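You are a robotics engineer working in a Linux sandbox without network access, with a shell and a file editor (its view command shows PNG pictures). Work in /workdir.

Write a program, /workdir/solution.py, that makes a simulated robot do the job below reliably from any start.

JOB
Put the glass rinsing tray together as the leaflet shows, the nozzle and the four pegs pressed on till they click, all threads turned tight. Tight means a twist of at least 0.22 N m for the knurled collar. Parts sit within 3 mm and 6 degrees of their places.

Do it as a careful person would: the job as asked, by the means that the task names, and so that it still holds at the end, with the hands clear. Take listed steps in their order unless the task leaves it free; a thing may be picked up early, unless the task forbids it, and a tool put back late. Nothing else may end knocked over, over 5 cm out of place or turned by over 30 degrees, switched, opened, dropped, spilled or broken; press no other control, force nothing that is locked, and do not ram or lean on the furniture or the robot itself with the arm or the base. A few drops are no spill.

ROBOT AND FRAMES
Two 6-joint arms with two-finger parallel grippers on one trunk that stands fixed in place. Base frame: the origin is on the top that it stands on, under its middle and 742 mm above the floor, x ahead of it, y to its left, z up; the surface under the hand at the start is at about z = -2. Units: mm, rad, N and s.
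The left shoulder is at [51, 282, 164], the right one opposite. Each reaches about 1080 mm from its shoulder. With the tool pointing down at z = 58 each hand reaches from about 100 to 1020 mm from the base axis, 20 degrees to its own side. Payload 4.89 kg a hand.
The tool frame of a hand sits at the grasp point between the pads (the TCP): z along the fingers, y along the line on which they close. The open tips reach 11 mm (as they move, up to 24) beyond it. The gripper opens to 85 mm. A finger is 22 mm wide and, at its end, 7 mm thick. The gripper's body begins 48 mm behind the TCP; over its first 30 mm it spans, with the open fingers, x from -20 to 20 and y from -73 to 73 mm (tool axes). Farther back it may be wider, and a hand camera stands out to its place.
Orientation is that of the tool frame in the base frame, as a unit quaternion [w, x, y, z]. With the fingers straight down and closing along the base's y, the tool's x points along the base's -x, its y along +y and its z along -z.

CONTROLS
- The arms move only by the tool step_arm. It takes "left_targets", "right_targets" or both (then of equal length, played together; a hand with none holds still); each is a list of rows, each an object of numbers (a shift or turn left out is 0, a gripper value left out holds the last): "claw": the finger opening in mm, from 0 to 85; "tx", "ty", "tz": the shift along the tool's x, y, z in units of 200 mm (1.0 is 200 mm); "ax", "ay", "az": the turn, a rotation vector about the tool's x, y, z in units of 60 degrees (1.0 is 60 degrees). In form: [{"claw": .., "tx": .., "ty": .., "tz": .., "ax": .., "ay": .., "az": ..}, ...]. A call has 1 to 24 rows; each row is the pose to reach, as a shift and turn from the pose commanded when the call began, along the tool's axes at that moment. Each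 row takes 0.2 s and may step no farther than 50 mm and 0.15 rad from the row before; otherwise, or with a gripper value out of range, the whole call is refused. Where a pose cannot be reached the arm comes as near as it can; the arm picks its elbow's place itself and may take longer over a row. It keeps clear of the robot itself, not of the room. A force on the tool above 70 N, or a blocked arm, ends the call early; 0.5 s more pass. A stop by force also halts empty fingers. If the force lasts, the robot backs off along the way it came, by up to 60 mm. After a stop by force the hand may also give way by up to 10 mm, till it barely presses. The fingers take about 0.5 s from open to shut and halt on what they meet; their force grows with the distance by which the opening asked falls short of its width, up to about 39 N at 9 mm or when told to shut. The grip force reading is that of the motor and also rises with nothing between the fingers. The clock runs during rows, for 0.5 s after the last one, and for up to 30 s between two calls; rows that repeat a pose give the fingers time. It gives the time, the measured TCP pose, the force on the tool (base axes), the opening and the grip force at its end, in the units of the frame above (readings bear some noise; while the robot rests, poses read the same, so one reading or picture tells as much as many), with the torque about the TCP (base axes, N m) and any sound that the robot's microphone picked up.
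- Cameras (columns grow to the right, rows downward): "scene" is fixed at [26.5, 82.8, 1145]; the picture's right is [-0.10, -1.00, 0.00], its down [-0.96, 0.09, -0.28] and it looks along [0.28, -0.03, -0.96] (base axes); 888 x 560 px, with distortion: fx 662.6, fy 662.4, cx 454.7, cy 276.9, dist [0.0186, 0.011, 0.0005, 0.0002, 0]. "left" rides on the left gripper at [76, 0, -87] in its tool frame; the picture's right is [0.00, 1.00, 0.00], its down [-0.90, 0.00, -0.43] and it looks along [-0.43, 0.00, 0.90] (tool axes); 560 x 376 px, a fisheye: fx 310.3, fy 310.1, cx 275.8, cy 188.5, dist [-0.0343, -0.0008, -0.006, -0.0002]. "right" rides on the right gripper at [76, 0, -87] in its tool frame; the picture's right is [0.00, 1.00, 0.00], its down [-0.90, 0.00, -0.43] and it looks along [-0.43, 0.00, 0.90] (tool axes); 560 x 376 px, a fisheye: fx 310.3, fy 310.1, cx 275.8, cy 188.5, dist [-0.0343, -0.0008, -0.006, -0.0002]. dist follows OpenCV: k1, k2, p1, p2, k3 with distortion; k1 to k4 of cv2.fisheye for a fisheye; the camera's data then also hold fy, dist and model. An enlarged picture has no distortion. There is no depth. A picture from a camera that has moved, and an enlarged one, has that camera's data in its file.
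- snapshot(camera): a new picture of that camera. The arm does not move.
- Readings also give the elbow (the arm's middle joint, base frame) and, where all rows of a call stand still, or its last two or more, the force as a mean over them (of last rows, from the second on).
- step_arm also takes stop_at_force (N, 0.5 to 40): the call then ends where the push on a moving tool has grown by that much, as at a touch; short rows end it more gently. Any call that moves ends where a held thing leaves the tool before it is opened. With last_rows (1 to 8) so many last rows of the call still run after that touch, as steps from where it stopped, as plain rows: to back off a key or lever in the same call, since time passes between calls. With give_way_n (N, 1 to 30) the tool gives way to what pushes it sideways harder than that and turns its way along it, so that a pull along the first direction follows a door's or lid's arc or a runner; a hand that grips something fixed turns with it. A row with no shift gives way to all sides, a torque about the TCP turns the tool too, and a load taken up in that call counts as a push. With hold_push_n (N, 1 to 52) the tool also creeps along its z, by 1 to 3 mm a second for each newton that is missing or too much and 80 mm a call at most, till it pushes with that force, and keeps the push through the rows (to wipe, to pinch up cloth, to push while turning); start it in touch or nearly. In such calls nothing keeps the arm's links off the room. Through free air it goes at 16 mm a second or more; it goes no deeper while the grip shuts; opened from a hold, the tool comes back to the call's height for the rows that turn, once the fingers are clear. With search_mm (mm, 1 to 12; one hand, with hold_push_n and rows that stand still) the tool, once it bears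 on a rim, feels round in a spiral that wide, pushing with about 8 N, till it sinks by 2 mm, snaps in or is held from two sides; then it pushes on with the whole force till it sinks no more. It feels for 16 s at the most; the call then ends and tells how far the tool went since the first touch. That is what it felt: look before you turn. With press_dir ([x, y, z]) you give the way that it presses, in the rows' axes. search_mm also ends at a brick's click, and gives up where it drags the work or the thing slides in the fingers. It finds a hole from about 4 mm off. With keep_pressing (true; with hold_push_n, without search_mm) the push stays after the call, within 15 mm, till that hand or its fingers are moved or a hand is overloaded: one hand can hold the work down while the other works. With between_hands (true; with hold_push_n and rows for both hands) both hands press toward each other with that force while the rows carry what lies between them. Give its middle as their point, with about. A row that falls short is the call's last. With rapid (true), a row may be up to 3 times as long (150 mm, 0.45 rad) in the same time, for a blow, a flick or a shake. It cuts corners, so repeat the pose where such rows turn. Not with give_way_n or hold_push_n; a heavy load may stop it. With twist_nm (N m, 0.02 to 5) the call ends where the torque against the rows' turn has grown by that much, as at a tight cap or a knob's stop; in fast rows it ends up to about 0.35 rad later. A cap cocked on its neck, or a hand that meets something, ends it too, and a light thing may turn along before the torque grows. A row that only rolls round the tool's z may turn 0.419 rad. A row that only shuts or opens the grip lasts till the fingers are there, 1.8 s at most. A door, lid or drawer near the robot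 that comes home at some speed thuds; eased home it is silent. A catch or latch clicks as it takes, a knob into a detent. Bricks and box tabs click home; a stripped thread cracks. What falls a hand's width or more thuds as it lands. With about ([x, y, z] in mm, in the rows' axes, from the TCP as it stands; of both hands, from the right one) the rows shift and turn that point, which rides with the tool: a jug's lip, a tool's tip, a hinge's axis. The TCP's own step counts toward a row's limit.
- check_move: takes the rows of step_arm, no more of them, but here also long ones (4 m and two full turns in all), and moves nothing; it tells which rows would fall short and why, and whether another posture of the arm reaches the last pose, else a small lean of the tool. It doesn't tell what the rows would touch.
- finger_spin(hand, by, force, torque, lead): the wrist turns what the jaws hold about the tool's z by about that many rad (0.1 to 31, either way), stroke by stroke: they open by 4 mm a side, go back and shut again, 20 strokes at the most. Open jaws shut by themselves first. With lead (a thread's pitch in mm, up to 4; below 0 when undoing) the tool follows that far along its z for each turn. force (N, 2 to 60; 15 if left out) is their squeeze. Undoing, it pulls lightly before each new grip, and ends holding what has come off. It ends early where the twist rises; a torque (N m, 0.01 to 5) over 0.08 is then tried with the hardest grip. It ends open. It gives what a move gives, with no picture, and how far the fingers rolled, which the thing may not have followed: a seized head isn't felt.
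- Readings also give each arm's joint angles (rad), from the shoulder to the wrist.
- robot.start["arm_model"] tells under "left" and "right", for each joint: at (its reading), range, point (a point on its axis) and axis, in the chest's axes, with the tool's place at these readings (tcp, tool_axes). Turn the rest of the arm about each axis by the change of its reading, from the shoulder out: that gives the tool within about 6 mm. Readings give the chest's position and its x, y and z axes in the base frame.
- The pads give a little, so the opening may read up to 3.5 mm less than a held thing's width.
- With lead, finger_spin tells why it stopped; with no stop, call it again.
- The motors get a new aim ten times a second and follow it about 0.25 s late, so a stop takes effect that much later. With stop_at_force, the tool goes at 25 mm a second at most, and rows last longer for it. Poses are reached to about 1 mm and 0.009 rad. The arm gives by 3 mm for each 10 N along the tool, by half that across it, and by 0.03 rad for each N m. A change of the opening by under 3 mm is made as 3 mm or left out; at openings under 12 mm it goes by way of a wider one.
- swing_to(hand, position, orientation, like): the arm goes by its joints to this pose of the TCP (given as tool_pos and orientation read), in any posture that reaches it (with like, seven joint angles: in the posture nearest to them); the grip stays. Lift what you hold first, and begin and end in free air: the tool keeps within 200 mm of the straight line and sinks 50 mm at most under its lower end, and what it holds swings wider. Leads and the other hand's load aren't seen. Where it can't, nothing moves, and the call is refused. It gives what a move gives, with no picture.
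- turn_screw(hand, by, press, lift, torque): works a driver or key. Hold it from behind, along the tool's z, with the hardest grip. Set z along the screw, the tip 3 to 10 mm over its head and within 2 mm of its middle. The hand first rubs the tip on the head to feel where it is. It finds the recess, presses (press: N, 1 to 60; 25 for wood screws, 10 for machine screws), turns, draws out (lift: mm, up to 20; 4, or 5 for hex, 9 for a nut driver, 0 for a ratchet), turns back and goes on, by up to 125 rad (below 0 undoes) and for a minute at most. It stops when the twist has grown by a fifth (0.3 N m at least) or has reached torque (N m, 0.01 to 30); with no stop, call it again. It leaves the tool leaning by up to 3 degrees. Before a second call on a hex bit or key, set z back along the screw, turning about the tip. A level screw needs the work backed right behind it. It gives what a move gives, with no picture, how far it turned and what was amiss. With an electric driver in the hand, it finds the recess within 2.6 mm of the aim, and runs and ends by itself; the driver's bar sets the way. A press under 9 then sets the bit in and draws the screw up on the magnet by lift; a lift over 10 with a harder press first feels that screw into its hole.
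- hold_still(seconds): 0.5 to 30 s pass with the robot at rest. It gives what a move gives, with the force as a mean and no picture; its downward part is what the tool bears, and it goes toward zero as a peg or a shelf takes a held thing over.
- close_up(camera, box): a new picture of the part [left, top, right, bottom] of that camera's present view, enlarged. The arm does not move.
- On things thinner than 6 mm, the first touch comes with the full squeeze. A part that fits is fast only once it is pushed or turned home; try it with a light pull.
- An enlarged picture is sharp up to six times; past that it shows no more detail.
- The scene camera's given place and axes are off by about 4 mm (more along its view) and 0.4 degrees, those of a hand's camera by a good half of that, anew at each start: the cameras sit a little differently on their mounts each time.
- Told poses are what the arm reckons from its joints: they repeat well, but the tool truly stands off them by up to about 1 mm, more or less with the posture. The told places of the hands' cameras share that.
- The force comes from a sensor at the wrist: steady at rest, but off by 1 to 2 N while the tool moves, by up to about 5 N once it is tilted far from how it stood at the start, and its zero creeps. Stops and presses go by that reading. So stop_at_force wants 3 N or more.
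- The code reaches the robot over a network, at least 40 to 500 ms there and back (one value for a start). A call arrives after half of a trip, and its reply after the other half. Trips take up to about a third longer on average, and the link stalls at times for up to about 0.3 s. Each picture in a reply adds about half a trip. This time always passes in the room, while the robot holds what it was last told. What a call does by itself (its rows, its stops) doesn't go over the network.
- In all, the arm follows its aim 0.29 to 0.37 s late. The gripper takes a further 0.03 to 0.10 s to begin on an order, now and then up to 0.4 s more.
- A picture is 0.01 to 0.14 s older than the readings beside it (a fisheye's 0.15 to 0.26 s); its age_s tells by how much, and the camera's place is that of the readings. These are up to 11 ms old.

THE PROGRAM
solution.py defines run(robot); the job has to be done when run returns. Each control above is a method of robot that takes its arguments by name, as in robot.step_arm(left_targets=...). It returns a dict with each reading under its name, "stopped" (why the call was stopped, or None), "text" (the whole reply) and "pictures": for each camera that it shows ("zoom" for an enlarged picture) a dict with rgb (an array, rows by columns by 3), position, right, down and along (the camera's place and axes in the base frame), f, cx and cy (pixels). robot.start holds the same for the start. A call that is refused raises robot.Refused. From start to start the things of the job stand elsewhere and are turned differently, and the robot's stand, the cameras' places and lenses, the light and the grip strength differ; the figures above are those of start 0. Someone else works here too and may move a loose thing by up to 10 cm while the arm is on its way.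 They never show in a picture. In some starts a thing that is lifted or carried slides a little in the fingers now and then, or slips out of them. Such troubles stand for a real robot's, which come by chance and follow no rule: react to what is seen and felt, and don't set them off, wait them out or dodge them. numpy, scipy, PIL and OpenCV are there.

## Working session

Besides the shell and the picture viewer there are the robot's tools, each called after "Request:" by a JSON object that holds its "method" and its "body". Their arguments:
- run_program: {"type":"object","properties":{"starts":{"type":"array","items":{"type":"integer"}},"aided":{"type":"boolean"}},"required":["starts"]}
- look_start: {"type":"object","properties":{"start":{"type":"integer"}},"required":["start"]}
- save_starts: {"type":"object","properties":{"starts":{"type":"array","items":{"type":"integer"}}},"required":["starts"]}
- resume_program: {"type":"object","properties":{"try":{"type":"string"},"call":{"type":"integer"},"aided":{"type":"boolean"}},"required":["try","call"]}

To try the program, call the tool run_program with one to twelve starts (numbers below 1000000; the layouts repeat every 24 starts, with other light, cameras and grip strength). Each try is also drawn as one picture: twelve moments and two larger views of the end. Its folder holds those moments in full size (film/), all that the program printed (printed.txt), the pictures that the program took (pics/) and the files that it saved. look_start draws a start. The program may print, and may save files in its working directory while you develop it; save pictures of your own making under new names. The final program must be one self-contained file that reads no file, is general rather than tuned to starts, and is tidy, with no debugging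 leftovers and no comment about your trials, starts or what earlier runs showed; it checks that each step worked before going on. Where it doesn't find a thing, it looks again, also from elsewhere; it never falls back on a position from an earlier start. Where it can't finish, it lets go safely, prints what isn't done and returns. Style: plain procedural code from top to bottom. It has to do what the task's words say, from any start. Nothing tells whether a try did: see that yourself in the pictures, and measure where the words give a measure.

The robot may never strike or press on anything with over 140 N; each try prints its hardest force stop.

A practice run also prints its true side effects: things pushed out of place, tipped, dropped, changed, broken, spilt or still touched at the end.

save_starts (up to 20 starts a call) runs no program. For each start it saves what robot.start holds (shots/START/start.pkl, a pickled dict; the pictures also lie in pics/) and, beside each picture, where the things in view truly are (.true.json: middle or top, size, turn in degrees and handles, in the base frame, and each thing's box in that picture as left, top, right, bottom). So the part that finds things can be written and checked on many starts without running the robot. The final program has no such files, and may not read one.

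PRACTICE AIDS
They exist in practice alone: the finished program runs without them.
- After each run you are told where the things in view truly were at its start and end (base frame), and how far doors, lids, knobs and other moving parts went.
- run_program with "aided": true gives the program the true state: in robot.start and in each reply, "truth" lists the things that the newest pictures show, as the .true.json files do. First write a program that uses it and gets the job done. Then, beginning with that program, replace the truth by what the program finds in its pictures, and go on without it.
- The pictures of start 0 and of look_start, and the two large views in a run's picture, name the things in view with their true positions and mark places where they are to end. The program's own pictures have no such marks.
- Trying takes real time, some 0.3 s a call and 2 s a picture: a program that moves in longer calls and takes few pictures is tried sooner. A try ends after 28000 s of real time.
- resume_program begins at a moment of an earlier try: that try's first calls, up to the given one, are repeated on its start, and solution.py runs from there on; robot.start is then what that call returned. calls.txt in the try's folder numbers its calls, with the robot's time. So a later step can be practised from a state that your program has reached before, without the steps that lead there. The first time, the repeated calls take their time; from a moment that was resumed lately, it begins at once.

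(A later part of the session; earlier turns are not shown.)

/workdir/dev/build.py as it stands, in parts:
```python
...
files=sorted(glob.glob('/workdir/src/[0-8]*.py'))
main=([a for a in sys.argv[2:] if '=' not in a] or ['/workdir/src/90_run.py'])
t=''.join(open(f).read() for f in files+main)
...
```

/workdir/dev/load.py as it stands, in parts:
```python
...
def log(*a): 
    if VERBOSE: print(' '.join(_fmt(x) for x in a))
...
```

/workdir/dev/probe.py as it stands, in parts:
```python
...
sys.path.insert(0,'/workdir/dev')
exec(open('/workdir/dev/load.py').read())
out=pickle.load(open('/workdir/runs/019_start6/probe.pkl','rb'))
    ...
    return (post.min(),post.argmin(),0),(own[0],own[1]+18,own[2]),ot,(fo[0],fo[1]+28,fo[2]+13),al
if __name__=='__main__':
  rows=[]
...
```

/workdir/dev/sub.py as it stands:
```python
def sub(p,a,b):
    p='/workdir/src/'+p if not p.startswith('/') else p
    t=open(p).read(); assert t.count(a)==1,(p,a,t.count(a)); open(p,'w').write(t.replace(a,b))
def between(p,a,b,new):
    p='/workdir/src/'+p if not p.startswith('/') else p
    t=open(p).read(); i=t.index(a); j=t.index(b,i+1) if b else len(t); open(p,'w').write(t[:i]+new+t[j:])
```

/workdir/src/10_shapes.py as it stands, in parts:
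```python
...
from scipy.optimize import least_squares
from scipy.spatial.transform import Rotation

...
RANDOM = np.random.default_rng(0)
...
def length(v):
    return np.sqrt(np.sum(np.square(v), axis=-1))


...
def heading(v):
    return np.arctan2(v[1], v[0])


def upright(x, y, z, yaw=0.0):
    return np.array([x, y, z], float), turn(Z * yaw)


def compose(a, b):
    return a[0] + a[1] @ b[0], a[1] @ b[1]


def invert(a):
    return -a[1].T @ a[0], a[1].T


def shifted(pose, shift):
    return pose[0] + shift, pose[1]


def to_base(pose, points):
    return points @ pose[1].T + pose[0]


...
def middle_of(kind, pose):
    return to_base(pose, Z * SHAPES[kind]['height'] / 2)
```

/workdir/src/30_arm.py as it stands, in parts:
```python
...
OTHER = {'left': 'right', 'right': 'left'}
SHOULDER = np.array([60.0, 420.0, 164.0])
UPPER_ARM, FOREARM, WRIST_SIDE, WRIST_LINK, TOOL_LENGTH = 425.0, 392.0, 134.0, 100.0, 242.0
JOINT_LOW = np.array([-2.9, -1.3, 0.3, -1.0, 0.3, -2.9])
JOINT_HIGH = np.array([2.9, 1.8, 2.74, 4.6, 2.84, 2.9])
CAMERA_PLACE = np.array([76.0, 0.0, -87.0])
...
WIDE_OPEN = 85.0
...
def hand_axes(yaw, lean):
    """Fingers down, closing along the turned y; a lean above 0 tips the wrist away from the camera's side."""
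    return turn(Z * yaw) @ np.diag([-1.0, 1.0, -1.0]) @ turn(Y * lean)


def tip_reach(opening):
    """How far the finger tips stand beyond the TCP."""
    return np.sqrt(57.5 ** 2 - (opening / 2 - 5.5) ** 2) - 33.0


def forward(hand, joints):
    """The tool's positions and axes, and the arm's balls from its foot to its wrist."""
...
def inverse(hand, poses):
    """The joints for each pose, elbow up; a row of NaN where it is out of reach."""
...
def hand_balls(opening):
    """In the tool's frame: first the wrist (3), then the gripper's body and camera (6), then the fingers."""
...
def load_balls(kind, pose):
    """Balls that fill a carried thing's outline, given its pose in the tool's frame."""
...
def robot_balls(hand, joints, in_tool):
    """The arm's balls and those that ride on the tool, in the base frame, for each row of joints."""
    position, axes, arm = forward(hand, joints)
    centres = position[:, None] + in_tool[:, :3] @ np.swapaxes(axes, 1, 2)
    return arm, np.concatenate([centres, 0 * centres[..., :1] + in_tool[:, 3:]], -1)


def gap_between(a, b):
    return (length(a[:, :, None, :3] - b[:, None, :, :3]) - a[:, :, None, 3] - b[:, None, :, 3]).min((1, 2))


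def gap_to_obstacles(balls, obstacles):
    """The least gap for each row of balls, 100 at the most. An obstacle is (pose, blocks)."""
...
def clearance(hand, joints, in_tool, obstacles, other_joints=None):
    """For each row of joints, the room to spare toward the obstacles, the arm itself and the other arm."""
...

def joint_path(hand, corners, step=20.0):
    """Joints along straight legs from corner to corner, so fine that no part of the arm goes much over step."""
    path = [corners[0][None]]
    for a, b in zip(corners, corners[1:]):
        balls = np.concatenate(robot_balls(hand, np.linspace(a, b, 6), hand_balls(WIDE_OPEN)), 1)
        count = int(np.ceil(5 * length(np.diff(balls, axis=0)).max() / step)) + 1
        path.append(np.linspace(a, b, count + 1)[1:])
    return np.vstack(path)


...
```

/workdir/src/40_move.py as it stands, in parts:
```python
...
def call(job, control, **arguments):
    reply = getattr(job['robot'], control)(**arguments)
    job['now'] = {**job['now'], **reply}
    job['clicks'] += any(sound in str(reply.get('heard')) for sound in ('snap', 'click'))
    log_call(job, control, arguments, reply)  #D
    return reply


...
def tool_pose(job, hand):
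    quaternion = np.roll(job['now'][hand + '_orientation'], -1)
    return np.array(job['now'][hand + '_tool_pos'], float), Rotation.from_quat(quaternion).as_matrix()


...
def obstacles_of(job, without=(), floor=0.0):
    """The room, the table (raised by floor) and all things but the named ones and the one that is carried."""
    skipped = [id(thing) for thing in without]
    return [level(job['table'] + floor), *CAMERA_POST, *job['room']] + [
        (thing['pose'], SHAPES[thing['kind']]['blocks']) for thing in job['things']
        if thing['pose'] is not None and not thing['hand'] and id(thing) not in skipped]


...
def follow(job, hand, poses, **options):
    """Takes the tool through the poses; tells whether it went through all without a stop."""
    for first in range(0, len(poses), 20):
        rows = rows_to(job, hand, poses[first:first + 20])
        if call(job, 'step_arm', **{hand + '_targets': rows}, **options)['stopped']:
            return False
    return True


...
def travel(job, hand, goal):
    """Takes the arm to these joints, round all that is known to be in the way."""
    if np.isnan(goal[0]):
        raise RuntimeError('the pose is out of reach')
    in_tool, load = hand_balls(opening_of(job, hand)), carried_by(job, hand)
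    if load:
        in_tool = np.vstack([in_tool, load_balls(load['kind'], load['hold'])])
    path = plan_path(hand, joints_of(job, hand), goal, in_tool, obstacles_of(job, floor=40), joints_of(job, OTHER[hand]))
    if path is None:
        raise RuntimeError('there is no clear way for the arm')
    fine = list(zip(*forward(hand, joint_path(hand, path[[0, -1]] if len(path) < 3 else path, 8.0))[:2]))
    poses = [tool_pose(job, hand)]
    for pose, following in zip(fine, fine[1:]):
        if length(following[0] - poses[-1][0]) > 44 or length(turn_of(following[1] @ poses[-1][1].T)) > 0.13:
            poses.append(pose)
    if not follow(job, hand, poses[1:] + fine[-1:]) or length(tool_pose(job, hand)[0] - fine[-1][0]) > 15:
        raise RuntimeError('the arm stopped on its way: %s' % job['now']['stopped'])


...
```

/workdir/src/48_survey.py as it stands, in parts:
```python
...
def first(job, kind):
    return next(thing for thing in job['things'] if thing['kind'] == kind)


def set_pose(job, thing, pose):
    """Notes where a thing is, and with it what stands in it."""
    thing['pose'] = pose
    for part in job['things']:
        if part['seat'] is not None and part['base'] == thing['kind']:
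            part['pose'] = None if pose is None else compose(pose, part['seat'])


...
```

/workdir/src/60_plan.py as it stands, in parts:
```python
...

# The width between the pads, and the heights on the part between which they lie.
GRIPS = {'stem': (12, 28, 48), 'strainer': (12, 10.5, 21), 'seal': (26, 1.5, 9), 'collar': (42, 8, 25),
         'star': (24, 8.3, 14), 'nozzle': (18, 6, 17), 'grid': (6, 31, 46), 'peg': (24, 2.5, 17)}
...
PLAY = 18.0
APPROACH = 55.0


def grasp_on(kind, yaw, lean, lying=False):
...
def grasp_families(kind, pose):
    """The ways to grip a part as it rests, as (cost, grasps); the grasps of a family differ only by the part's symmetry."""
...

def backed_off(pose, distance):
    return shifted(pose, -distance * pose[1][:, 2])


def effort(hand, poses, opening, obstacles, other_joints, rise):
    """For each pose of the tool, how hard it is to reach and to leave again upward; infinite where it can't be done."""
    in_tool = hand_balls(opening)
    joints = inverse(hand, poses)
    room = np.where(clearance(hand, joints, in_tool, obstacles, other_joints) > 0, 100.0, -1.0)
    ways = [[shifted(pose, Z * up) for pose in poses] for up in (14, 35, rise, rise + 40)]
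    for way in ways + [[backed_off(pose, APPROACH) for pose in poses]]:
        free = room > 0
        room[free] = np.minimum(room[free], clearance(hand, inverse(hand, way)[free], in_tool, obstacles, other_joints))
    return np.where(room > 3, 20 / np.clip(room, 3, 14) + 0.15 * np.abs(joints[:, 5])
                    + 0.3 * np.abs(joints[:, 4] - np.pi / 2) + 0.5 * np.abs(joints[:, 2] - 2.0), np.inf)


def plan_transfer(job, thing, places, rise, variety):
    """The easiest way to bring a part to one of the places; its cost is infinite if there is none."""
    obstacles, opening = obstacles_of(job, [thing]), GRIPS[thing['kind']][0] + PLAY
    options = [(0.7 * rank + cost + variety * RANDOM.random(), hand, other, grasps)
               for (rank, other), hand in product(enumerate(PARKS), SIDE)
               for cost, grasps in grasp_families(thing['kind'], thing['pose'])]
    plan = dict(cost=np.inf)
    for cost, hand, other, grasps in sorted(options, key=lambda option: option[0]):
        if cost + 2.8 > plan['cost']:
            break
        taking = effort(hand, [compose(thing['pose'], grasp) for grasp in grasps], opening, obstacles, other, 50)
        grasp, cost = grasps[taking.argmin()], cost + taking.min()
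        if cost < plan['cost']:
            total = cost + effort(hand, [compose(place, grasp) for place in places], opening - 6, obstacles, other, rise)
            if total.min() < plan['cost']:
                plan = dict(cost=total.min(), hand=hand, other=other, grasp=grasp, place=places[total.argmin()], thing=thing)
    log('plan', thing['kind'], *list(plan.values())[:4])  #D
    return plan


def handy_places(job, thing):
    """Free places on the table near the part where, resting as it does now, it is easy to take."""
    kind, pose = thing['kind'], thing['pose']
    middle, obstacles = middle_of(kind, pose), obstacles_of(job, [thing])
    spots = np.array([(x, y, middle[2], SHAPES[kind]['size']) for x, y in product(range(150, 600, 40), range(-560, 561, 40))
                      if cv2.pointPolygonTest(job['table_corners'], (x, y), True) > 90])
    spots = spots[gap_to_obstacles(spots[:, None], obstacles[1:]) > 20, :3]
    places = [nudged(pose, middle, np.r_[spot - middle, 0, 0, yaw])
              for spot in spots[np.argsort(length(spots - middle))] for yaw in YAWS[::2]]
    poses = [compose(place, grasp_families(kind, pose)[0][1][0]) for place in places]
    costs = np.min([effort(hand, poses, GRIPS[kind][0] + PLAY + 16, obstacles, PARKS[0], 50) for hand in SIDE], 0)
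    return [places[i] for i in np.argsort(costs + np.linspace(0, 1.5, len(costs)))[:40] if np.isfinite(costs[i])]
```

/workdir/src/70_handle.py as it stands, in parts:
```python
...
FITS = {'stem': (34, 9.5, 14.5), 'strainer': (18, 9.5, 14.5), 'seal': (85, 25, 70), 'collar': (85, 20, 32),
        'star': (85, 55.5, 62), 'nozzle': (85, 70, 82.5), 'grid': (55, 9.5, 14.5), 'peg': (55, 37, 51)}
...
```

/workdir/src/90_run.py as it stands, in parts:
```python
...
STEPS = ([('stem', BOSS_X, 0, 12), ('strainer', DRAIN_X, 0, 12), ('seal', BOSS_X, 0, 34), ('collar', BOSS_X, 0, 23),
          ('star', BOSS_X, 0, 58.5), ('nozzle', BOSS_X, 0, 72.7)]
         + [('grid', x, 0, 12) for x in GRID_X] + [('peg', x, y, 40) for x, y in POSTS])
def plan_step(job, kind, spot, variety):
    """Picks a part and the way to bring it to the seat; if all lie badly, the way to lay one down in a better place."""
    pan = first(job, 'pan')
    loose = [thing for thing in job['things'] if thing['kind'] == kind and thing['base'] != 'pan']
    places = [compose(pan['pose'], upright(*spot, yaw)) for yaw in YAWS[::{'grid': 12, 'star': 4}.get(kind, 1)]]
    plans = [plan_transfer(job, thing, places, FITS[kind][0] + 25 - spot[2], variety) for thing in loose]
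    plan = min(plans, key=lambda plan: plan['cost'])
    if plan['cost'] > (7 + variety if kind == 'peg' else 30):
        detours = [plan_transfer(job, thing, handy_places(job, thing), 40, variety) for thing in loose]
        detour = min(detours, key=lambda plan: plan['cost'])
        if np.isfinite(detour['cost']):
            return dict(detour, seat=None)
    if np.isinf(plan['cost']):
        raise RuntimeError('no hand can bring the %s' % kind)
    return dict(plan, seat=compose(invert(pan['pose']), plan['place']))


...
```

```bash
cd /workdir && cat > /tmp/e.py <<'E'
exec(open('/workdir/dev/sub.py').read())
sub('10_shapes.py',"from scipy.spatial","from scipy.sparse.csgraph import dijkstra\nfrom scipy.spatial")
between('30_arm.py',"def joint_path(",None,'''def joint_path(hand, start, goal, step):
    """Joints along the straight way, so fine that no part of the arm goes much over step."""
    balls = np.concatenate(robot_balls(hand, np.linspace(start, goal, 6), hand_balls(WIDE_OPEN)), 1)
    return np.linspace(start, goal, int(5 * length(np.diff(balls, axis=0)).max() / step) + 3)


def is_clear(hand, start, goal, scene):
    """Whether the straight way has room enough; it may be narrow only close to a narrow end."""
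    room = clearance(hand, joint_path(hand, start, goal, 20), *scene)
    ramp = 2.0 * np.arange(len(room)) - 3
    return np.all(room >= np.minimum(12, np.minimum(room[0] + ramp, room[-1] + ramp[::-1])))


def plan_path(hand, start, goal, *scene):
    """The corners of the shortest clear way from start to goal over postures picked by chance; None if there is none."""
    if is_clear(hand, start, goal, scene):
        return [start, goal]
    shifts = [*np.outer([40, 90, 160], Z), *(RANDOM.normal(size=(36, 3)) + Z / 2) * np.geomspace(30, 250, 36)[:, None]]
    midway = zip(*forward(hand, np.linspace(start, goal, 4))[:2])
    vias = inverse(hand, [shifted(pose, shift) for pose in midway for shift in shifts])
    nodes = np.vstack([start, goal, vias[clearance(hand, vias, *scene) > 14]])
    costs = length((nodes[:, None] - nodes) * [1, 1, 1, 0.5, 0.5, 0.2]) + 0.05
    costs[0, 1] = costs[1, 0] = np.inf
    for _ in range(400):
        total, onward = dijkstra(costs, indices=1, return_predecessors=True)
        if np.isinf(total[0]):
            break
        route = [0]
        while route[-1] != 1:
            route.append(onward[route[-1]])
        blocked = [(a, b) for a, b in zip(route, route[1:]) if not is_clear(hand, nodes[a], nodes[b], scene)]
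        if not blocked:
            return nodes[route]
        for a, b in blocked:
            costs[a, b] = costs[b, a] = np.inf
    return None
''')
sub('40_move.py',"""    fine = list(zip(*forward(hand, joint_path(hand, path[[0, -1]] if len(path) < 3 else path, 8.0))[:2]))
""","""    fine = list(zip(*forward(hand, np.vstack([joint_path(hand, a, b, 8) for a, b in zip(path, path[1:])]))[:2]))
""")
sub('40_move.py',"""        if call(job, 'step_arm', **{hand + '_targets': rows}, **options)['stopped']:
            return False
""","""        reply = call(job, 'step_arm', **{hand + '_targets': rows}, **options)
        if reply['stopped']:
            return False
        if 'out of reach' in reply['text'] and length(tool_pose(job, hand)[0] - poses[first + len(rows) - 1][0]) > 2:
            raise RuntimeError('the arm fell short of its aim')
""")
sub('40_move.py',"""    if not follow(job, hand, poses[1:] + fine[-1:]) or length(tool_pose(job, hand)[0] - fine[-1][0]) > 15:""","""    if not follow(job, hand, poses[1:] + fine[-1:]):""")
sub('60_plan.py',"for up in (14, 35, rise, rise + 40)]","for up in (14, 35, 0.7 * rise, rise)]")
between('60_plan.py',"def plan_transfer(","def handy_places",'''def plan_transfer(job, thing, places, variety):
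    """The easiest way to bring a part to one of the places; its cost is infinite if there is none."""
    kind, pose = thing['kind'], thing['pose']
    obstacles, opening = obstacles_of(job, [thing]), GRIPS[kind][0] + PLAY
    lifted = load_balls(kind, shifted(pose, Z * RISE))[None]
    options = [(0.7 * rank + cost + variety * RANDOM.random(), hand, other, grasps)
               for (rank, other), hand in product(enumerate(PARKS), SIDE) for cost, grasps in grasp_families(kind, pose)
               if gap_between(lifted, forward(OTHER[hand], other)[2][:, 3:]) > 0 and places]
    plan = dict(cost=np.inf)
    for cost, hand, other, grasps in sorted(options, key=lambda option: option[0]):
        if cost + 2.8 > plan['cost']:
            break
        taking = effort(hand, [compose(pose, grasp) for grasp in grasps], opening, obstacles, other, 70)
        taking += variety * RANDOM.random(len(grasps))
        grasp, cost = grasps[taking.argmin()], cost + taking.min()
        if cost < plan['cost']:
            total = cost + effort(hand, [compose(place, grasp) for place in places], opening - 6, obstacles, other, RISE)
            if total.min() < plan['cost']:
                plan = dict(cost=total.min(), hand=hand, other=other, grasp=grasp, place=places[total.argmin()], thing=thing)
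    log('plan', kind, *list(plan.values())[:4])  #D
    return plan


''')
sub('60_plan.py',"APPROACH = 55.0\n","APPROACH = 55.0\nRISE = 100.0\n")
sub('60_plan.py',"obstacles, PARKS[0], 50)","obstacles, PARKS[0], RISE)")
sub('90_run.py',"places, FITS[kind][0] + 25 - spot[2], variety)","places, variety)")
sub('90_run.py',"handy_places(job, thing), 40, variety)","handy_places(job, thing), variety)")
E
python3 /tmp/e.py
cat > dev/plan_test.py <<'E'
exec(open('/workdir/dev/load.py').read())
exec(open('/workdir/src/90_run.py').read())
import time
from multiprocessing import Pool
cv2.setNumThreads(1)
def make_job(s):
    import os
    f=f'/workdir/dev/cache/job{s}.pkl'
    job=pickle.load(open(f,'rb'))
    for t in job['things']: t['fast']=False
    return job
def d(pl): return '%s%.0f/%.0f/%.0f'%(pl['hand'][0],[tuple(q) for q in PARKS].index(tuple(pl['other'])),np.degrees(np.arctan2(pl['grasp'][1][2,0],-pl['grasp'][1][2,2])),pl['cost'])
def paths(job,pl):
    h,t=pl['hand'],pl['thing'];w=GRIPS[t['kind']][0];g=compose(t['pose'],pl['grasp'])
    J=inverse(h,[backed_off(g,APPROACH),shifted(g,50*Z),shifted(compose(pl['place'],pl['grasp']),Z*(50 if pl['seat'] is None else FITS[t['kind']][0]+25-pl['seat'][0][2]))])
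    o=''
    if plan_path(OTHER[h],PARKS[0],pl['other'],hand_balls(85),obstacles_of(job,floor=40),PARKS[0]) is None:o+='!P'
    if plan_path(h,PARKS[0],J[0],hand_balls(w+PLAY),obstacles_of(job,floor=40),pl['other']) is None:o+='!A'
    if plan_path(h,J[1],J[2],np.vstack([hand_balls(w),load_balls(t['kind'],invert(pl['grasp']))]),obstacles_of(job,[t],floor=40),pl['other']) is None:o+='!B'
    return o
def one(s):
    job=make_job(s);t0=time.time()
    out='%d'%(s%24)
    for k,*spot in STEPS:
        try:
            for i in range(3):
                pl=plan_step(job,k,spot,0);t=pl['thing'];p=paths(job,pl)
                if pl['seat'] is not None: break
                out+=' [%s%s]'%(d(pl),p);t['pose']=pl['place']
            if pl['cost']>5.5 or p or i: out+=' %s:'%k[:3]+d(pl)+p
        except RuntimeError:
            t=next(t for t in job['things'] if t['kind']==k and t['base']!='pan');out+=' %s:NONE%s'%(k,np.round(middle_of(k,t['pose'])[:2]))
        t.update(base='pan',seat=upright(*spot));set_pose(job,first(job,'pan'),first(job,'pan')['pose'])
    return out+' %.0fs'%(time.time()-t0)
if __name__=='__main__':
    for r in Pool(2).map(one,[int(a)%24+24 for a in sys.argv[1:]] or range(24,48)): print(r)
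E
mkdir -p dev/cache; cp /tmp/job[234]?.pkl dev/cache/; OMP_NUM_THREADS=1 python3 dev/plan_test.py
```

```text
0 noz:r1/-15/7 peg:r2/-50/7 23s
1 sta:l1/0/4!A gri:r1/0/5!A peg:r0/-50/6 [l2/-125/12] peg:r0/-42/4 25s
2 ste:l1/15/6!A gri:r1/0/5!A peg:l1/56/6 peg:r0/66/6 17s
3 peg:l3/-42/6 [r0/94/8] peg:r0/-42/4 9s
4 sta:r0/-30/8 gri:r1/0/5!A peg:l3/-42/6 peg:r0/66/7 [r0/-66/6] peg:r0/-42/4 17s
5 [l1/-66/7!A] peg:r0/-34/4 16s
6 sea:r0/30/8 [r0/-94/8] peg:r0/-42/3 10s
7 gri:r1/0/5!A peg:r0/56/6 peg:r0/66/6 [l2/-110/10] peg:r0/-42/3 16s
8 col:r0/30/6 sta:l1/0/4!A peg:l1/56/6!A peg:l1/66/7 [r0/-66/7] peg:r0/-42/4 23s
9 sea:r0/45/9 peg:r0/66/6 peg:l1/66/6 peg:r0/-66/6 5s
10 6s
11 peg:r0/-50/5!B [r0/-94/7] peg:r0/-42/4 25s
12 sta:l3/0/6 noz:r1/0/5!A grid:NONE[199. 433.] [l0/-94/8] peg:r0/-42/3 22s
13 sea:r0/-15/6 [r0/-42/4] peg:r2/-34/5 [r0/-94/7] peg:l0/-42/4 31s
14 sta:r0/30/7 peg:r0/-66/7 [r0/-66/6] peg:r0/-42/4 [r0/-94/8] peg:r0/-42/4 21s
15 str:l0/45/9 col:l3/0/6 [r0/-50/5] peg:r0/-34/4 peg:r0/-66/6 [l3/-66/8] peg:r0/-34/4 22s
16 peg:l0/66/6 [r0/94/8] peg:r0/-42/3 9s
17 gri:r3/0/6 peg:r0/66/7 [l1/-94/8] peg:r0/-42/4 16s
18 [l3/-50/7] peg:r0/-34/4 18s
19 [r0/-110/9] peg:r0/-42/3 10s
20 [r0/125/12] peg:r0/-42/4 peg:NONE[ 113. -310.] 15s
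21 gri:l0/45/8 peg:r0/-66/6 [l3/-50/8] peg:r0/-42/3 peg:NONE[ 185. -359.] 15s
22 col:r0/30/7 peg:l0/66/6 [r0/-66/6] peg:r0/-42/3 [r0/-66/6] peg:r0/-42/3 16s
23 peg:r0/-50/6 peg:r0/66/7 peg:NONE[ 130. -550.] 8s
```

```bash
cd /workdir && cat > /tmp/e.py <<'E'
exec(open('/workdir/dev/sub.py').read())
between('30_arm.py',"PARKS = [","\n\n\ndef hand_axes","PARKS = [np.array([swing, -0.25, 0.9, 0.65, np.pi / 2, 0.0]) for swing in (-0.6, 0.0, -1.4, 0.8, 1.6, 2.3)]")
E
python3 /tmp/e.py; cat > /tmp/h.py <<'E'
__name__='x'
exec(open('/workdir/dev/plan_test.py').read())
np.set_printoptions(suppress=True,precision=2,linewidth=200)
def why(job,t,hand,pose,oj,op):
    J=inverse(hand,[pose])
    if np.isnan(J[0,0]): return 'nan'
    arm,tool=robot_balls(hand,J,hand_balls(op));al=np.concatenate([arm+[0,0,0,8],tool],1)[0]
    def pair(a,b):
        d=length(a[:,None,:3]-b[None,:,:3])-a[:,None,3]-b[None,:,3]
        i,j=np.unravel_index(d.argmin(),d.shape);return d.min(),i,j
    ob=obstacles_of(job,[t]);g=[gap_to_obstacles(al[None,5:],[o])[0] for o in ob]
    own=pair(al[18:],arm[0,:9]);ot=pair(al[5:],np.concatenate(robot_balls(OTHER[hand],oj,hand_balls(85)),1)[0]);fo=pair(tool[0,4:],arm[0,13:20])
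    return min([(round(min(g)),'obs',int(np.argmin(g))),(round(own[0]-19),'own',int(own[1]+18),int(own[2])),(round(ot[0]-19),'oth',int(ot[1]+5),int(ot[2])),(round(fo[0]-5),'fore')])
for s,k,xy in ((36,'grid',(199,433)),(44,'peg',(113,-310)),(45,'peg',(185,-359)),(47,'peg',(130,-550)),(25,'peg',(152,-319))):
    job=make_job(s);t=min([t for t in job['things'] if t['kind']==k],key=lambda t:length(middle_of(k,t['pose'])[:2]-xy))
    base=SHOULDER*[1,np.sign(xy[1]),0]
    print(s,k,'foot',t['pose'][0]-base,'top',to_base(t['pose'],Z*71)-base,t['pose'][1][:,1])
    for hand in SIDE:
        R=[]
        for c,G in grasp_families(k,t['pose']):
            for g in G:
                for i,oj in enumerate(PARKS):
                    p=compose(t['pose'],g);w=[why(job,t,hand,q,oj,GRIPS[k][0]+PLAY) for q in (p,shifted(p,35*Z),shifted(p,70*Z),backed_off(p,55))]
                    if 'nan' not in w: R.append((min(w),i,round(np.degrees(np.arctan2(g[1][2,0],-g[1][2,2]))),[x[0] for x in w]))
        print('  ',hand,sorted(R)[::-1][:2])
E
python3 /tmp/h.py
```

```text
36 grid foot [139.06  13.1   -8.  ] top [139.06  13.1   63.  ] [ 0.12 -0.99  0.  ]
   left [((-89, 'own', 30, 4), 5, 45, [-89, -63, -65, -36]), ((-89, 'own', 30, 4), 4, 45, [-89, -63, -65, -36])]
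   right [((-18, 'oth', 48, 1), 5, 45, [-18, -11, 0, 10]), ((-18, 'oth', 48, 1), 4, 45, [-18, -11, 0, 10])]
44 peg foot [51.92 74.9  11.76] top [ 53.29 145.68   6.44] [-1.    0.02  0.  ]
   left [((-23, 'oth', 55, 1), 5, 56, [-7, -21, -23, 10]), ((-23, 'oth', 55, 1), 4, 56, [-7, -21, -23, 10])]
   right [((-22, 'own', 45, 1), 5, -34, [-8, -21, -22, 10]), ((-22, 'own', 45, 1), 5, -42, [-8, -21, -22, 20])]
45 peg foot [101.23  35.19   8.76] top [149.59  86.9    3.44] [-0.73  0.68  0.  ]
   left [((-4, 'oth', 45, 1), 5, -34, [4, -3, -4, 31]), ((-4, 'oth', 45, 1), 4, -34, [4, -3, -4, 31])]
   right [((-4, 'own', 45, 1), 5, -34, [4, -3, -4, 31]), ((-4, 'own', 45, 1), 4, -34, [4, -3, -4, 31])]
47 peg foot [  56.38 -162.73    9.76] top [ 83.51 -97.34   4.44] [-0.92  0.38  0.  ]
   left [((-43, 'oth', 22, 2), 5, 66, [-43, -27, -22, -31]), ((-43, 'oth', 22, 2), 5, -66, [-43, -27, -22, -31])]
   right [((-12, 'own', 30, 4), 5, 125, [-12, -10, 3, 21]), ((-12, 'own', 30, 4), 4, 125, [-12, -10, 3, 21])]
25 peg foot [ 81.88 129.9   10.76] top [101.56  61.89   5.44] [0.96 0.28 0.  ]
   left [((6, 'obs', 0), 5, -125, [6, 13, 13, 33]), ((6, 'obs', 0), 4, -125, [6, 13, 13, 33])]
   right [((-4, 'obs', 5), 5, -140, [-4, 17, 16, 18]), ((-4, 'obs', 5), 4, -140, [-4, 17, 16, 18])]
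```

```bash
cd /workdir && cat > /tmp/e.py <<'E'
exec(open('/workdir/dev/sub.py').read())
sub('30_arm.py',"0.3, -2.9])","0.3, -3.0])")
sub('30_arm.py',"2.84, 2.9])","2.84, 3.0])")
between('60_plan.py',"# The width between","def backed_off",'''# A grip is the width between the pads, and the heights on the part between which they lie. A second one is a makeshift.
GRIPS = {'stem': [(12, 28, 48)], 'strainer': [(12, 10.5, 21)], 'seal': [(26, 1.5, 9)], 'collar': [(42, 8, 25)],
         'star': [(24, 8.3, 14)], 'nozzle': [(18, 6, 17)], 'grid': [(6, 31, 46), (36, 31, 46)],
         'peg': [(24, 2.5, 17), (17, 45, 62)]}
# For a part on its side: the angle in degrees between the hand and the part's axis, and how awkward that is.
SIDE_LEANS = {-42: 0, -34: 0.5, -50: 1, 56: 1.5, 66: 2, -66: 2.5, 94: 4, -94: 4, 80: 4.5, -80: 4.5, 110: 5, -110: 5,
              125: 6, -125: 6, 136: 7, -140: 7}
YAWS = np.radians(np.arange(0, 360, 15))
PLAY = 18.0
APPROACH = 55.0
RISE = 100.0


def grasp_on(grip, yaw, lean, lying=False):
    """The tool's pose in the part's frame, with the pads as deep on the part as what it rests on allows."""
    width, low, high = grip
    axes, slant, height = hand_axes(yaw, lean), max(abs(lean), 1e-3), 0.6 * (high - low)
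    if lying:
        offset = 22 * max(np.cos(slant), 0) - width / 2 + 2.3
    else:
        offset = min(height / np.sin(2 * slant), 11 / np.cos(slant)) - height * np.tan(slant)
    tip = low * Z + np.copysign(1, lean) * (11 * axes[:, 0] - offset * hand_axes(yaw, 0)[:, 0])
    return tip - tip_reach(width) * axes[:, 2], axes


def grasp_families(kind, pose):
    """The ways to grip a part as it rests, as (cost, width, grasps); those grasps differ only by the part's symmetry."""
    down, families = -pose[1][2], []
    for rank, grip in enumerate(GRIPS[kind]):
        if down[2] < -0.8:
            yaws = YAWS[6 - 6 * rank::12] if kind == 'grid' else YAWS
            families += [(4 * rank + abs(lean) / 10 + (lean < 0), grip[0], [grasp_on(grip, yaw, np.radians(lean)) for yaw in yaws])
                         for lean in (0, 15, -15, 30, -30, 45)]
        else:
            families += [(5 * rank + cost, grip[0], [grasp_on(grip, heading(down) + np.pi * (lean > 0), np.radians(lean), True)])
                         for lean, cost in SIDE_LEANS.items()]
    return families


''')
sub('60_plan.py',"""    obstacles, opening = obstacles_of(job, [thing]), GRIPS[kind][0] + PLAY
    lifted = load_balls(kind, shifted(pose, Z * RISE))[None]
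    options = [(0.7 * rank + cost + variety * RANDOM.random(), hand, other, grasps)
               for (rank, other), hand in product(enumerate(PARKS), SIDE) for cost, grasps in grasp_families(kind, pose)
""","""    obstacles, families = obstacles_of(job, [thing]), grasp_families(kind, pose)
    lifted = load_balls(kind, shifted(pose, Z * RISE))[None]
    options = [(0.7 * rank + cost + variety * RANDOM.random(), hand, other, width, grasps)
               for (rank, other), hand, (cost, width, grasps) in product(enumerate(PARKS), SIDE, families)
""")
sub('60_plan.py',"for cost, hand, other, grasps in sorted","for cost, hand, other, width, grasps in sorted")
sub('60_plan.py',"for grasp in grasps], opening, obstacles","for grasp in grasps], width + PLAY, obstacles")
sub('60_plan.py',"opening - 6, obstacles","width + PLAY - 6, obstacles")
sub('60_plan.py',"grasp=grasp, place=places[total.argmin()], thing=thing)","grasp=grasp, width=width,\n                            place=places[total.argmin()], thing=thing)")
sub('60_plan.py',"""    poses = [compose(place, grasp_families(kind, pose)[0][1][0]) for place in places]
    costs = np.min([effort(hand, poses, GRIPS[kind][0] + PLAY + 16,""","""    _, width, grasps = grasp_families(kind, pose)[0]
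    poses = [compose(place, grasps[0]) for place in places]
    costs = np.min([effort(hand, poses, width + PLAY + 16,""")
sub('/workdir/dev/plan_test.py',"w=GRIPS[t['kind']][0]","w=pl['width']")
sub('/workdir/dev/plan_test.py',"pl['cost']) if","pl['cost'])+'*'*(pl['width']!=GRIPS[pl['thing']['kind']][0][0]) if")
E
python3 /tmp/e.py; OMP_NUM_THREADS=1 python3 dev/plan_test.py
```

```text
0 noz:r1/-15/7 peg:r2/-50/7!B 14s
1 peg:r0/-50/6!B [r0/136/12] peg:r0/-42/4 9s
2 ste:l1/15/6 peg:l1/56/6 peg:r0/66/6 7s
3 peg:l3/-42/6 [l1/66/7] peg:r0/-42/4 7s
4 sta:r0/-30/8 peg:l3/-42/6 peg:r0/66/7 [r0/-66/6] peg:r0/-42/4 7s
5 peg:l1/-50/6 4s
6 sea:r0/30/8 [r0/-94/8] peg:r0/-42/3 8s
7 peg:r0/56/6 peg:r0/66/6 [l2/-110/10] peg:r0/-42/3 11s
8 col:r0/30/6 peg:l1/56/6 peg:l1/66/6 [r0/-66/7] peg:r0/-42/4 7s
9 sea:r0/45/9 peg:r0/66/6 peg:l1/66/6 peg:r0/-66/6 6s
10 8s
11 peg:r0/-50/5!B [r0/-94/7] peg:r0/-42/4 19s
12 sta:l3/0/6 gri:r1/-15/11 [l0/-94/8] peg:r0/-42/3 14s
13 sea:r0/-15/6 [r0/-42/4] peg:l0/-34/5 [r0/-94/7] peg:l0/-42/4 33s
14 sta:r0/30/7 peg:r0/-66/7 [r0/-66/6] peg:r0/-42/3 [r0/-94/8] peg:r0/-42/4 19s
15 str:l0/45/9 col:l3/0/6 [r0/-50/5] peg:r0/-34/4 peg:r0/-66/6 [l3/-66/8] peg:r0/-34/4 23s
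16 peg:l0/66/6 [r0/94/8] peg:r0/-42/3 9s
17 peg:l1/66/7 peg:r0/-66/6 5s
18 [l3/-50/7] peg:r0/-34/4 20s
19 [r0/-110/9] peg:r0/-42/3 12s
20 [r0/136/11] peg:r0/-42/4 [r0/-66/12] peg:r0/-42/3 12s
21 gri:l0/45/8 peg:r0/-66/6 [l3/-50/8] peg:r0/-42/3 [r0/-42/8] peg:r0/-42/3 14s
22 col:r0/30/7 peg:l0/66/6 [r0/-66/6] peg:r0/-42/3 [r0/-66/6] peg:r0/-42/3 15s
23 peg:r0/-50/6 peg:r0/66/7 peg:NONE[ 130. -550.] 9sTraceback (most recent call last):
  File "/tmp/e.py", line 62, in <module>
    sub('/workdir/dev/plan_test.py',"pl['cost']) if","pl['cost'])+'*'*(pl['width']!=GRIPS[pl['thing']['kind']][0][0]) if")
    ~~~^^^^^^^^^^^^^^^^^^^^^^^^^^^^^^^^^^^^^^^^^^^^^^^^^^^^^^^^^^^^^^^^^^^^^^^^^^^^^^^^^^^^^^^^^^^^^^^^^^^^^^^^^^^^^^^^^^^
  File "<string>", line 3, in sub
AssertionError: ('/workdir/dev/plan_test.py', "pl['cost']) if", 0)
```

```bash
cd /workdir && sed -i "s/,pl\['cost'\])$/,pl['cost'])+'*'*(pl['width']!=GRIPS[pl['thing']['kind']][0][0])/" dev/plan_test.py && python3 - <<'E'
t=open('/tmp/h.py').read()
open('/workdir/dev/why.py','w').write(t[:t.index('for s,k,xy')])
E
cat > /tmp/h.py <<'E'
exec(open('/workdir/dev/why.py').read())
for s,k,xy in ((47,'peg',(130,-550)),):
    job=make_job(s);t=min([t for t in job['things'] if t['kind']==k],key=lambda t:length(middle_of(k,t['pose'])[:2]-xy))
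    job['things']=[t]
    for hand in ['right']:
        R=[]
        for c,w,G in grasp_families(k,t['pose']):
            for g in G:
                    p=compose(t['pose'],g);ww=[why(job,t,hand,q,PARKS[0],w+PLAY) for q in (p,shifted(p,35*Z),shifted(p,70*Z),backed_off(p,55))]
                    if ww[0]!='nan':print(w,round(np.degrees(np.arctan2(g[1][2,0],-g[1][2,2]))),ww,inverse(hand,[p]))
_pp=plan_path
def plan_path(h,a,b,*sc):
    r=_pp(h,a,b,*sc)
    if r is None:
        print(a,b,clearance(h,np.array([a,b]),*sc),forward(h,[a,b])[0])
        for q in (a,b):
            p,ax,_=forward(h,q);print(clearance(h,inverse(h,[(p[0]+Z*u,ax[0]) for u in range(0,200,20)]),*sc))
    return r
for s in (24,25,35): print(one(s))
E
python3 /tmp/h.py
```

```text
24 125 [(-12, 'own', 30, 4), (-10, 'own', 30, 4), (3, 'own', 30, 4), (21, 'own', 30, 4)] [[-2.04 -0.25  2.66  1.87  1.61 -0.07]]
24 136 [(6, 'obs', 0), (20, 'own', 30, 4), (30, 'own', 30, 4), (58, 'own', 30, 4)] [[-2.03 -0.04  2.55  1.78  1.62 -0.05]]
17 136 [(-25, 'own', 30, 4), (-22, 'own', 30, 4), (-7, 'own', 30, 4), (16, 'own', 30, 4)] [[-2.04 -0.17  2.65  1.76  1.62 -0.06]]
[ 0.14  0.32  2.19  2.45  2.34 -1.49] [1.35 0.5  1.67 1.54 2.22 2.45] [10.13 25.  ] [[ 516.78 -388.57   71.59]
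 [ 178.65   60.8   101.44]]
[10.13 26.78 26.78 26.78 26.78 26.78 26.78 26.78 26.78 26.78]
[25.   32.03 41.9  41.9  41.9  41.9  41.9  41.9  36.19 20.06]
0 noz:r1/-15/7 peg:r2/-50/7!B 15s
[ 0.25  0.33  2.03  1.95  2.25 -0.97] [1.1  0.27 2.02 1.71 2.26 2.37] [ 9.22 25.  ] [[ 483.73 -329.87   74.59]
 [ 255.35  -80.66  104.44]]
[9.22 9.22 9.22 9.22 9.22 9.22 9.22 9.22 9.22 9.22]
[25.   37.13 37.13 37.13 37.13 37.13 37.13 37.13 37.13 37.13]
1 peg:r0/-50/6!B [r0/136/12] peg:r0/-42/4 10s
[ 0.46  0.26  2.26  2.38  2.33 -1.37] [0.92 0.33 1.91 1.48 2.05 2.69] [10.13 25.  ] [[ 443.63 -266.89   67.59]
 [ 265.48 -113.76   97.44]]
[10.13 19.38 19.38 19.38 19.38 19.38 19.38 19.38 19.38 19.38]
[25.   54.9  64.97 64.97 64.97 64.97 64.97 64.97 64.97 64.97]
11 peg:r0/-50/5!B [r0/-94/7] peg:r0/-42/4 21s
```

```bash
cd /workdir && cat > /tmp/h.py <<'E'
exec(open('/workdir/dev/why.py').read())
_pp=plan_path;_ic=is_clear;L=[]
def is_clear(h,a,b,sc):
    r=_ic(h,a,b,sc);L.append((a,b,r));return r
def plan_path(h,a,b,*sc):
    L.clear();r=_pp(h,a,b,*sc)
    if r is None:
        print(len(L),sum(x[2] for x in L))
        for p,q,ok in L[:1]+L[-4:]:
            print(p,q,ok,clearance(h,joint_path(h,p,q,20),*sc).round())
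        print(forward(h,np.linspace(a,b,4))[0])
    return r
for s in (24,): print(one(s))
job=make_job(47);t=min([t for t in job['things'] if t['kind']=='peg'],key=lambda t:length(middle_of('peg',t['pose'])[:2]-(130,-550)))
for c,w,G in grasp_families('peg',t['pose']):
    p=compose(t['pose'],G[0]);ww=[why(job,t,'right',q,PARKS[0],w+PLAY) for q in (p,shifted(p,35*Z),shifted(p,70*Z),backed_off(p,55))]
    if ww[0]!='nan':print(ww)
print([(x['kind'],x['pose'][0]) for x in job['things']])
print(np.array([[*p[0][:2],np.degrees(heading(p[1][:,2]))] for p in handy_places(job,t)]).round().tolist())
E
python3 /tmp/h.py
```

```text
1332 867
[ 0.14  0.32  2.19  2.45  2.34 -1.49] [1.35 0.5  1.67 1.54 2.22 2.45] False [ 10.  10.   9.   9.   5.   2.  -0.  -1.   0.   3.   5.   5.   5.   6.   6.   6.   7.   7.   8.   9.  10.  11.  11.   5.   5.  14.  15.  16.   6.  -4.  -3.  -8. -17. -15. -14.  -1.  14.  18.  20.
  24.  25.]
[1.25 0.45 1.81 1.7  2.28 2.34] [1.35 0.5  1.67 1.54 2.22 2.45] True [19. 24. 20. 20. 23. 25.]
[ 0.14  0.32  2.19  2.45  2.34 -1.49] [ 0.14  0.04  2.    1.98  2.34 -1.49] True [10. 25. 27. 27. 27. 27. 27. 27. 27. 27. 27.]
[ 0.14  0.04  2.    1.98  2.34 -1.49] [1.27 0.36 1.67 1.46 2.27 2.35] False [27. 20. 14.  8.  4.  1. -1. -2. -1.  2.  6. 11. 17. 23. 31. 38. 46. 51. 51. 51. 50. 49. 49. 49. 50. 51. 53. 53. 53. 53. 50. 47. 44. 41. 39. 38. 37. 36. 36.]
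[1.27 0.36 1.67 1.46 2.27 2.35] [1.35 0.5  1.67 1.54 2.22 2.45] True [36. 37. 38. 39. 40. 33. 25.]
[[ 516.78 -388.57   71.59]
 [ 481.64 -195.08   71.  ]
 [ 360.76  -33.29   80.8 ]
 [ 178.65   60.8   101.44]]
0 noz:r1/-15/7 peg:r2/-50/7!B 13s
[(-12, 'own', 30, 4), (-10, 'own', 30, 4), (3, 'own', 30, 4), (21, 'own', 30, 4)]
[(6, 'obs', 0), (20, 'own', 30, 4), (30, 'own', 30, 4), (58, 'own', 30, 4)]
[(-25, 'own', 30, 4), (-22, 'own', 30, 4), (-7, 'own', 30, 4), (16, 'own', 30, 4)]
[('pan', array([271.28, -95.56,  -3.  ])), ('holder', array([ 353.71, -488.17,   -3.  ])), ('stem', array([ 353.71, -488.17,    3.  ])), ('strainer', array([147.96, -40.55,  -3.  ])), ('seal', array([ 431.07, -197.99,   -3.  ])), ('collar', array([ 522.63, -504.55,   -3.  ])), ('star', array([ 348.1 , -355.07,   -3.  ])), ('nozzle', array([167.72, 117.6 ,  -3.  ])), ('grid', array([325.21, 306.99,  -3.  ])), ('grid', array([311.38, 144.7 ,  -3.  ])), ('peg', array([ 560.83, -353.78,    9.76])), ('peg', array([ 460.62, -574.8 ,    9.76])), ('peg', array([ 116.38, -582.73,    9.76])), ('peg', array([357.41, -61.52,   9.76]))]
[[185.0, -525.0, -83.0], [145.0, -525.0, -83.0], [225.0, -525.0, -83.0], [168.0, -532.0, -53.0], [208.0, -532.0, -53.0], [128.0, -532.0, -53.0], [168.0, -492.0, -53.0], [208.0, -492.0, -53.0], [248.0, -532.0, -53.0], [225.0, -485.0, -83.0], [248.0, -492.0, -53.0], [157.0, -546.0, -23.0], [265.0, -525.0, -83.0], [208.0, -452.0, -53.0], [197.0, -546.0, -23.0], [157.0, -506.0, -23.0], [117.0, -546.0, -23.0], [237.0, -546.0, -23.0], [265.0, -485.0, -83.0], [284.0, -527.0, -113.0], [195.0, -565.0, 7.0], [408.0, -412.0, -53.0], [197.0, -346.0, -23.0], [448.0, -412.0, -53.0], [195.0, -405.0, 7.0], [195.0, -365.0, 7.0], [448.0, -372.0, -53.0], [197.0, -306.0, -23.0], [202.0, -462.0, 37.0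], [242.0, -462.0, 37.0], [202.0, -422.0, 37.0], [202.0, -382.0, 37.0], [465.0, -405.0, -83.0], [128.0, 228.0, -53.0], [117.0, 214.0, -23.0], [157.0, 254.0, -23.0], [117.0, 254.0, -23.0], [197.0, -506.0, -23.0], [465.0, -365.0, -83.0], [176.0, -353.0, 67.0]]
```

```bash
cd /workdir && cat > /tmp/e.py <<'E'
exec(open('/workdir/dev/sub.py').read())
sub('30_arm.py',"""            costs[a, b] = costs[b, a] = np.inf
    return None""","""            costs[a, b] = costs[b, a] = np.inf
            costs[[a, b]] += 0.2
    return None""")
sub('60_plan.py',"""                      if cv2.pointPolygonTest(job['table_corners'], (x, y), True) > 90])""","""                      if cv2.pointPolygonTest(job['table_corners'], (x, y), True) > 90
                      and length(SHOULDER[:2] - (x, abs(y))) > 220])""")
sub('60_plan.py',"[:40] if","[:80] if")
E
python3 /tmp/e.py; OMP_NUM_THREADS=1 python3 dev/plan_test.py
```

```text
0 noz:r1/-15/7 peg:r2/-50/7 11s
1 peg:r0/-50/6!B [r0/136/11] peg:r0/-42/4 11s
2 ste:l1/15/6 peg:l1/56/6 peg:r0/66/6 8s
3 peg:l3/-42/6 [l1/66/7] peg:r0/-42/4 9s
4 sta:r0/-30/8 peg:l3/-42/6 peg:r0/66/7 [r0/-66/6] peg:r0/-42/4 10s
5 peg:l1/-50/6 5s
6 sea:r0/30/8 [r0/94/8] peg:r0/-42/3 12s
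7 peg:r0/56/6 peg:r0/66/6 [l2/-110/10] peg:r0/-42/4 13s
8 col:r0/30/6 peg:l1/56/6 peg:l1/66/6 [r0/-66/7] peg:r0/-42/4 10s
9 sea:r0/45/9 peg:r0/66/6 peg:l1/66/6 peg:r0/-66/6 8s
10 7s
11 peg:r0/-50/5!B [r0/-94/7] peg:r0/-42/4 25s
12 sta:l3/0/6 gri:r1/-15/11* [l0/-94/8] peg:r0/-42/3 15s
13 sea:r0/-15/6 [r0/-42/4] peg:l0/-34/5 [r0/-94/7] peg:l0/-42/4 43s
14 sta:r0/30/7 peg:r0/-66/7 [r0/-66/6] peg:r0/-42/3 [r0/94/8] peg:r0/-42/4 22s
15 str:l0/45/9 col:l3/0/6 [r0/-50/5] peg:r0/-34/4 peg:r0/-66/6 [l3/-66/8] peg:r0/-34/4 26s
16 peg:l0/66/6 [r0/94/8] peg:r0/-42/3 10s
17 peg:l1/66/7 peg:r0/-66/6 7s
18 [l3/-50/7] peg:r0/-34/4 16s
19 [r0/110/9] peg:r0/-42/4 16s
20 [r0/136/10] peg:r0/-42/4 [r0/-66/12*] peg:r0/-42/3 16s
21 gri:l0/45/8 peg:r0/-66/6 [l3/-50/7] peg:r0/-42/3 [r0/-42/8*] peg:r0/-42/3 17s
22 col:r0/30/7 peg:l0/66/6 [r0/-66/6] peg:r0/-42/3 [r0/-66/6] peg:r0/-42/3 18s
23 peg:r0/-50/6 peg:r0/66/7 [r0/136/11] peg:r0/-42/4 11s
```

```bash
cd /workdir && cat > /tmp/h.py <<'E'
exec(open('/workdir/dev/why.py').read())
job=make_job(25)
a,b=np.array([0.25,0.33,2.03,1.95,2.25,-0.97]),np.array([1.1,0.27,2.02,1.71,2.26,2.37])
for q in np.linspace(a,b,12):
    p,ax,_=forward('right',q);print(p[0],[why(job,None,'right',(p[0]+s,ax[0]),PARKS[0],24) for s in (Z*80,Z*80-60*X,Z*200-120*X)])
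E
python3 /tmp/h.py
```

```text
[ 481.58 -330.95   75.28] [(9, 'fore'), (10, 'fore'), (12, 'fore')]
[ 470.04 -300.01   77.68] [(9, 'fore'), (13, 'fore'), (18, 'fore')]
[ 456.24 -270.32   80.13] [(21, 'fore'), (27, 'fore'), (35, 'fore')]
[ 440.31 -242.04   82.63] [(40, 'fore'), (48, 'fore'), (58, 'fore')]
[ 422.39 -215.32   85.18] [(56, 'fore'), (59, 'fore'), (62, 'fore')]
[ 402.63 -190.3    87.77] [(55, 'fore'), (59, 'fore'), (63, 'fore')]
[ 381.17 -167.1    90.41] [(55, 'fore'), (59, 'fore'), (64, 'fore')]
[ 358.18 -145.84   93.1 ] [(56, 'fore'), (60, 'fore'), (65, 'fore')]
[ 333.83 -126.61   95.84] [(56, 'fore'), (56, 'fore'), (59, 'fore')]
[ 308.31 -109.49   98.63] [(46, 'fore'), (48, 'fore'), (53, 'fore')]
[281.78 -94.55 101.46] [(39, 'fore'), (44, 'fore'), (43, 'oth', 24, 9)]
[254.44 -81.84 104.33] [(38, 'fore'), (45, 'fore'), (36, 'obs', 2)]
```

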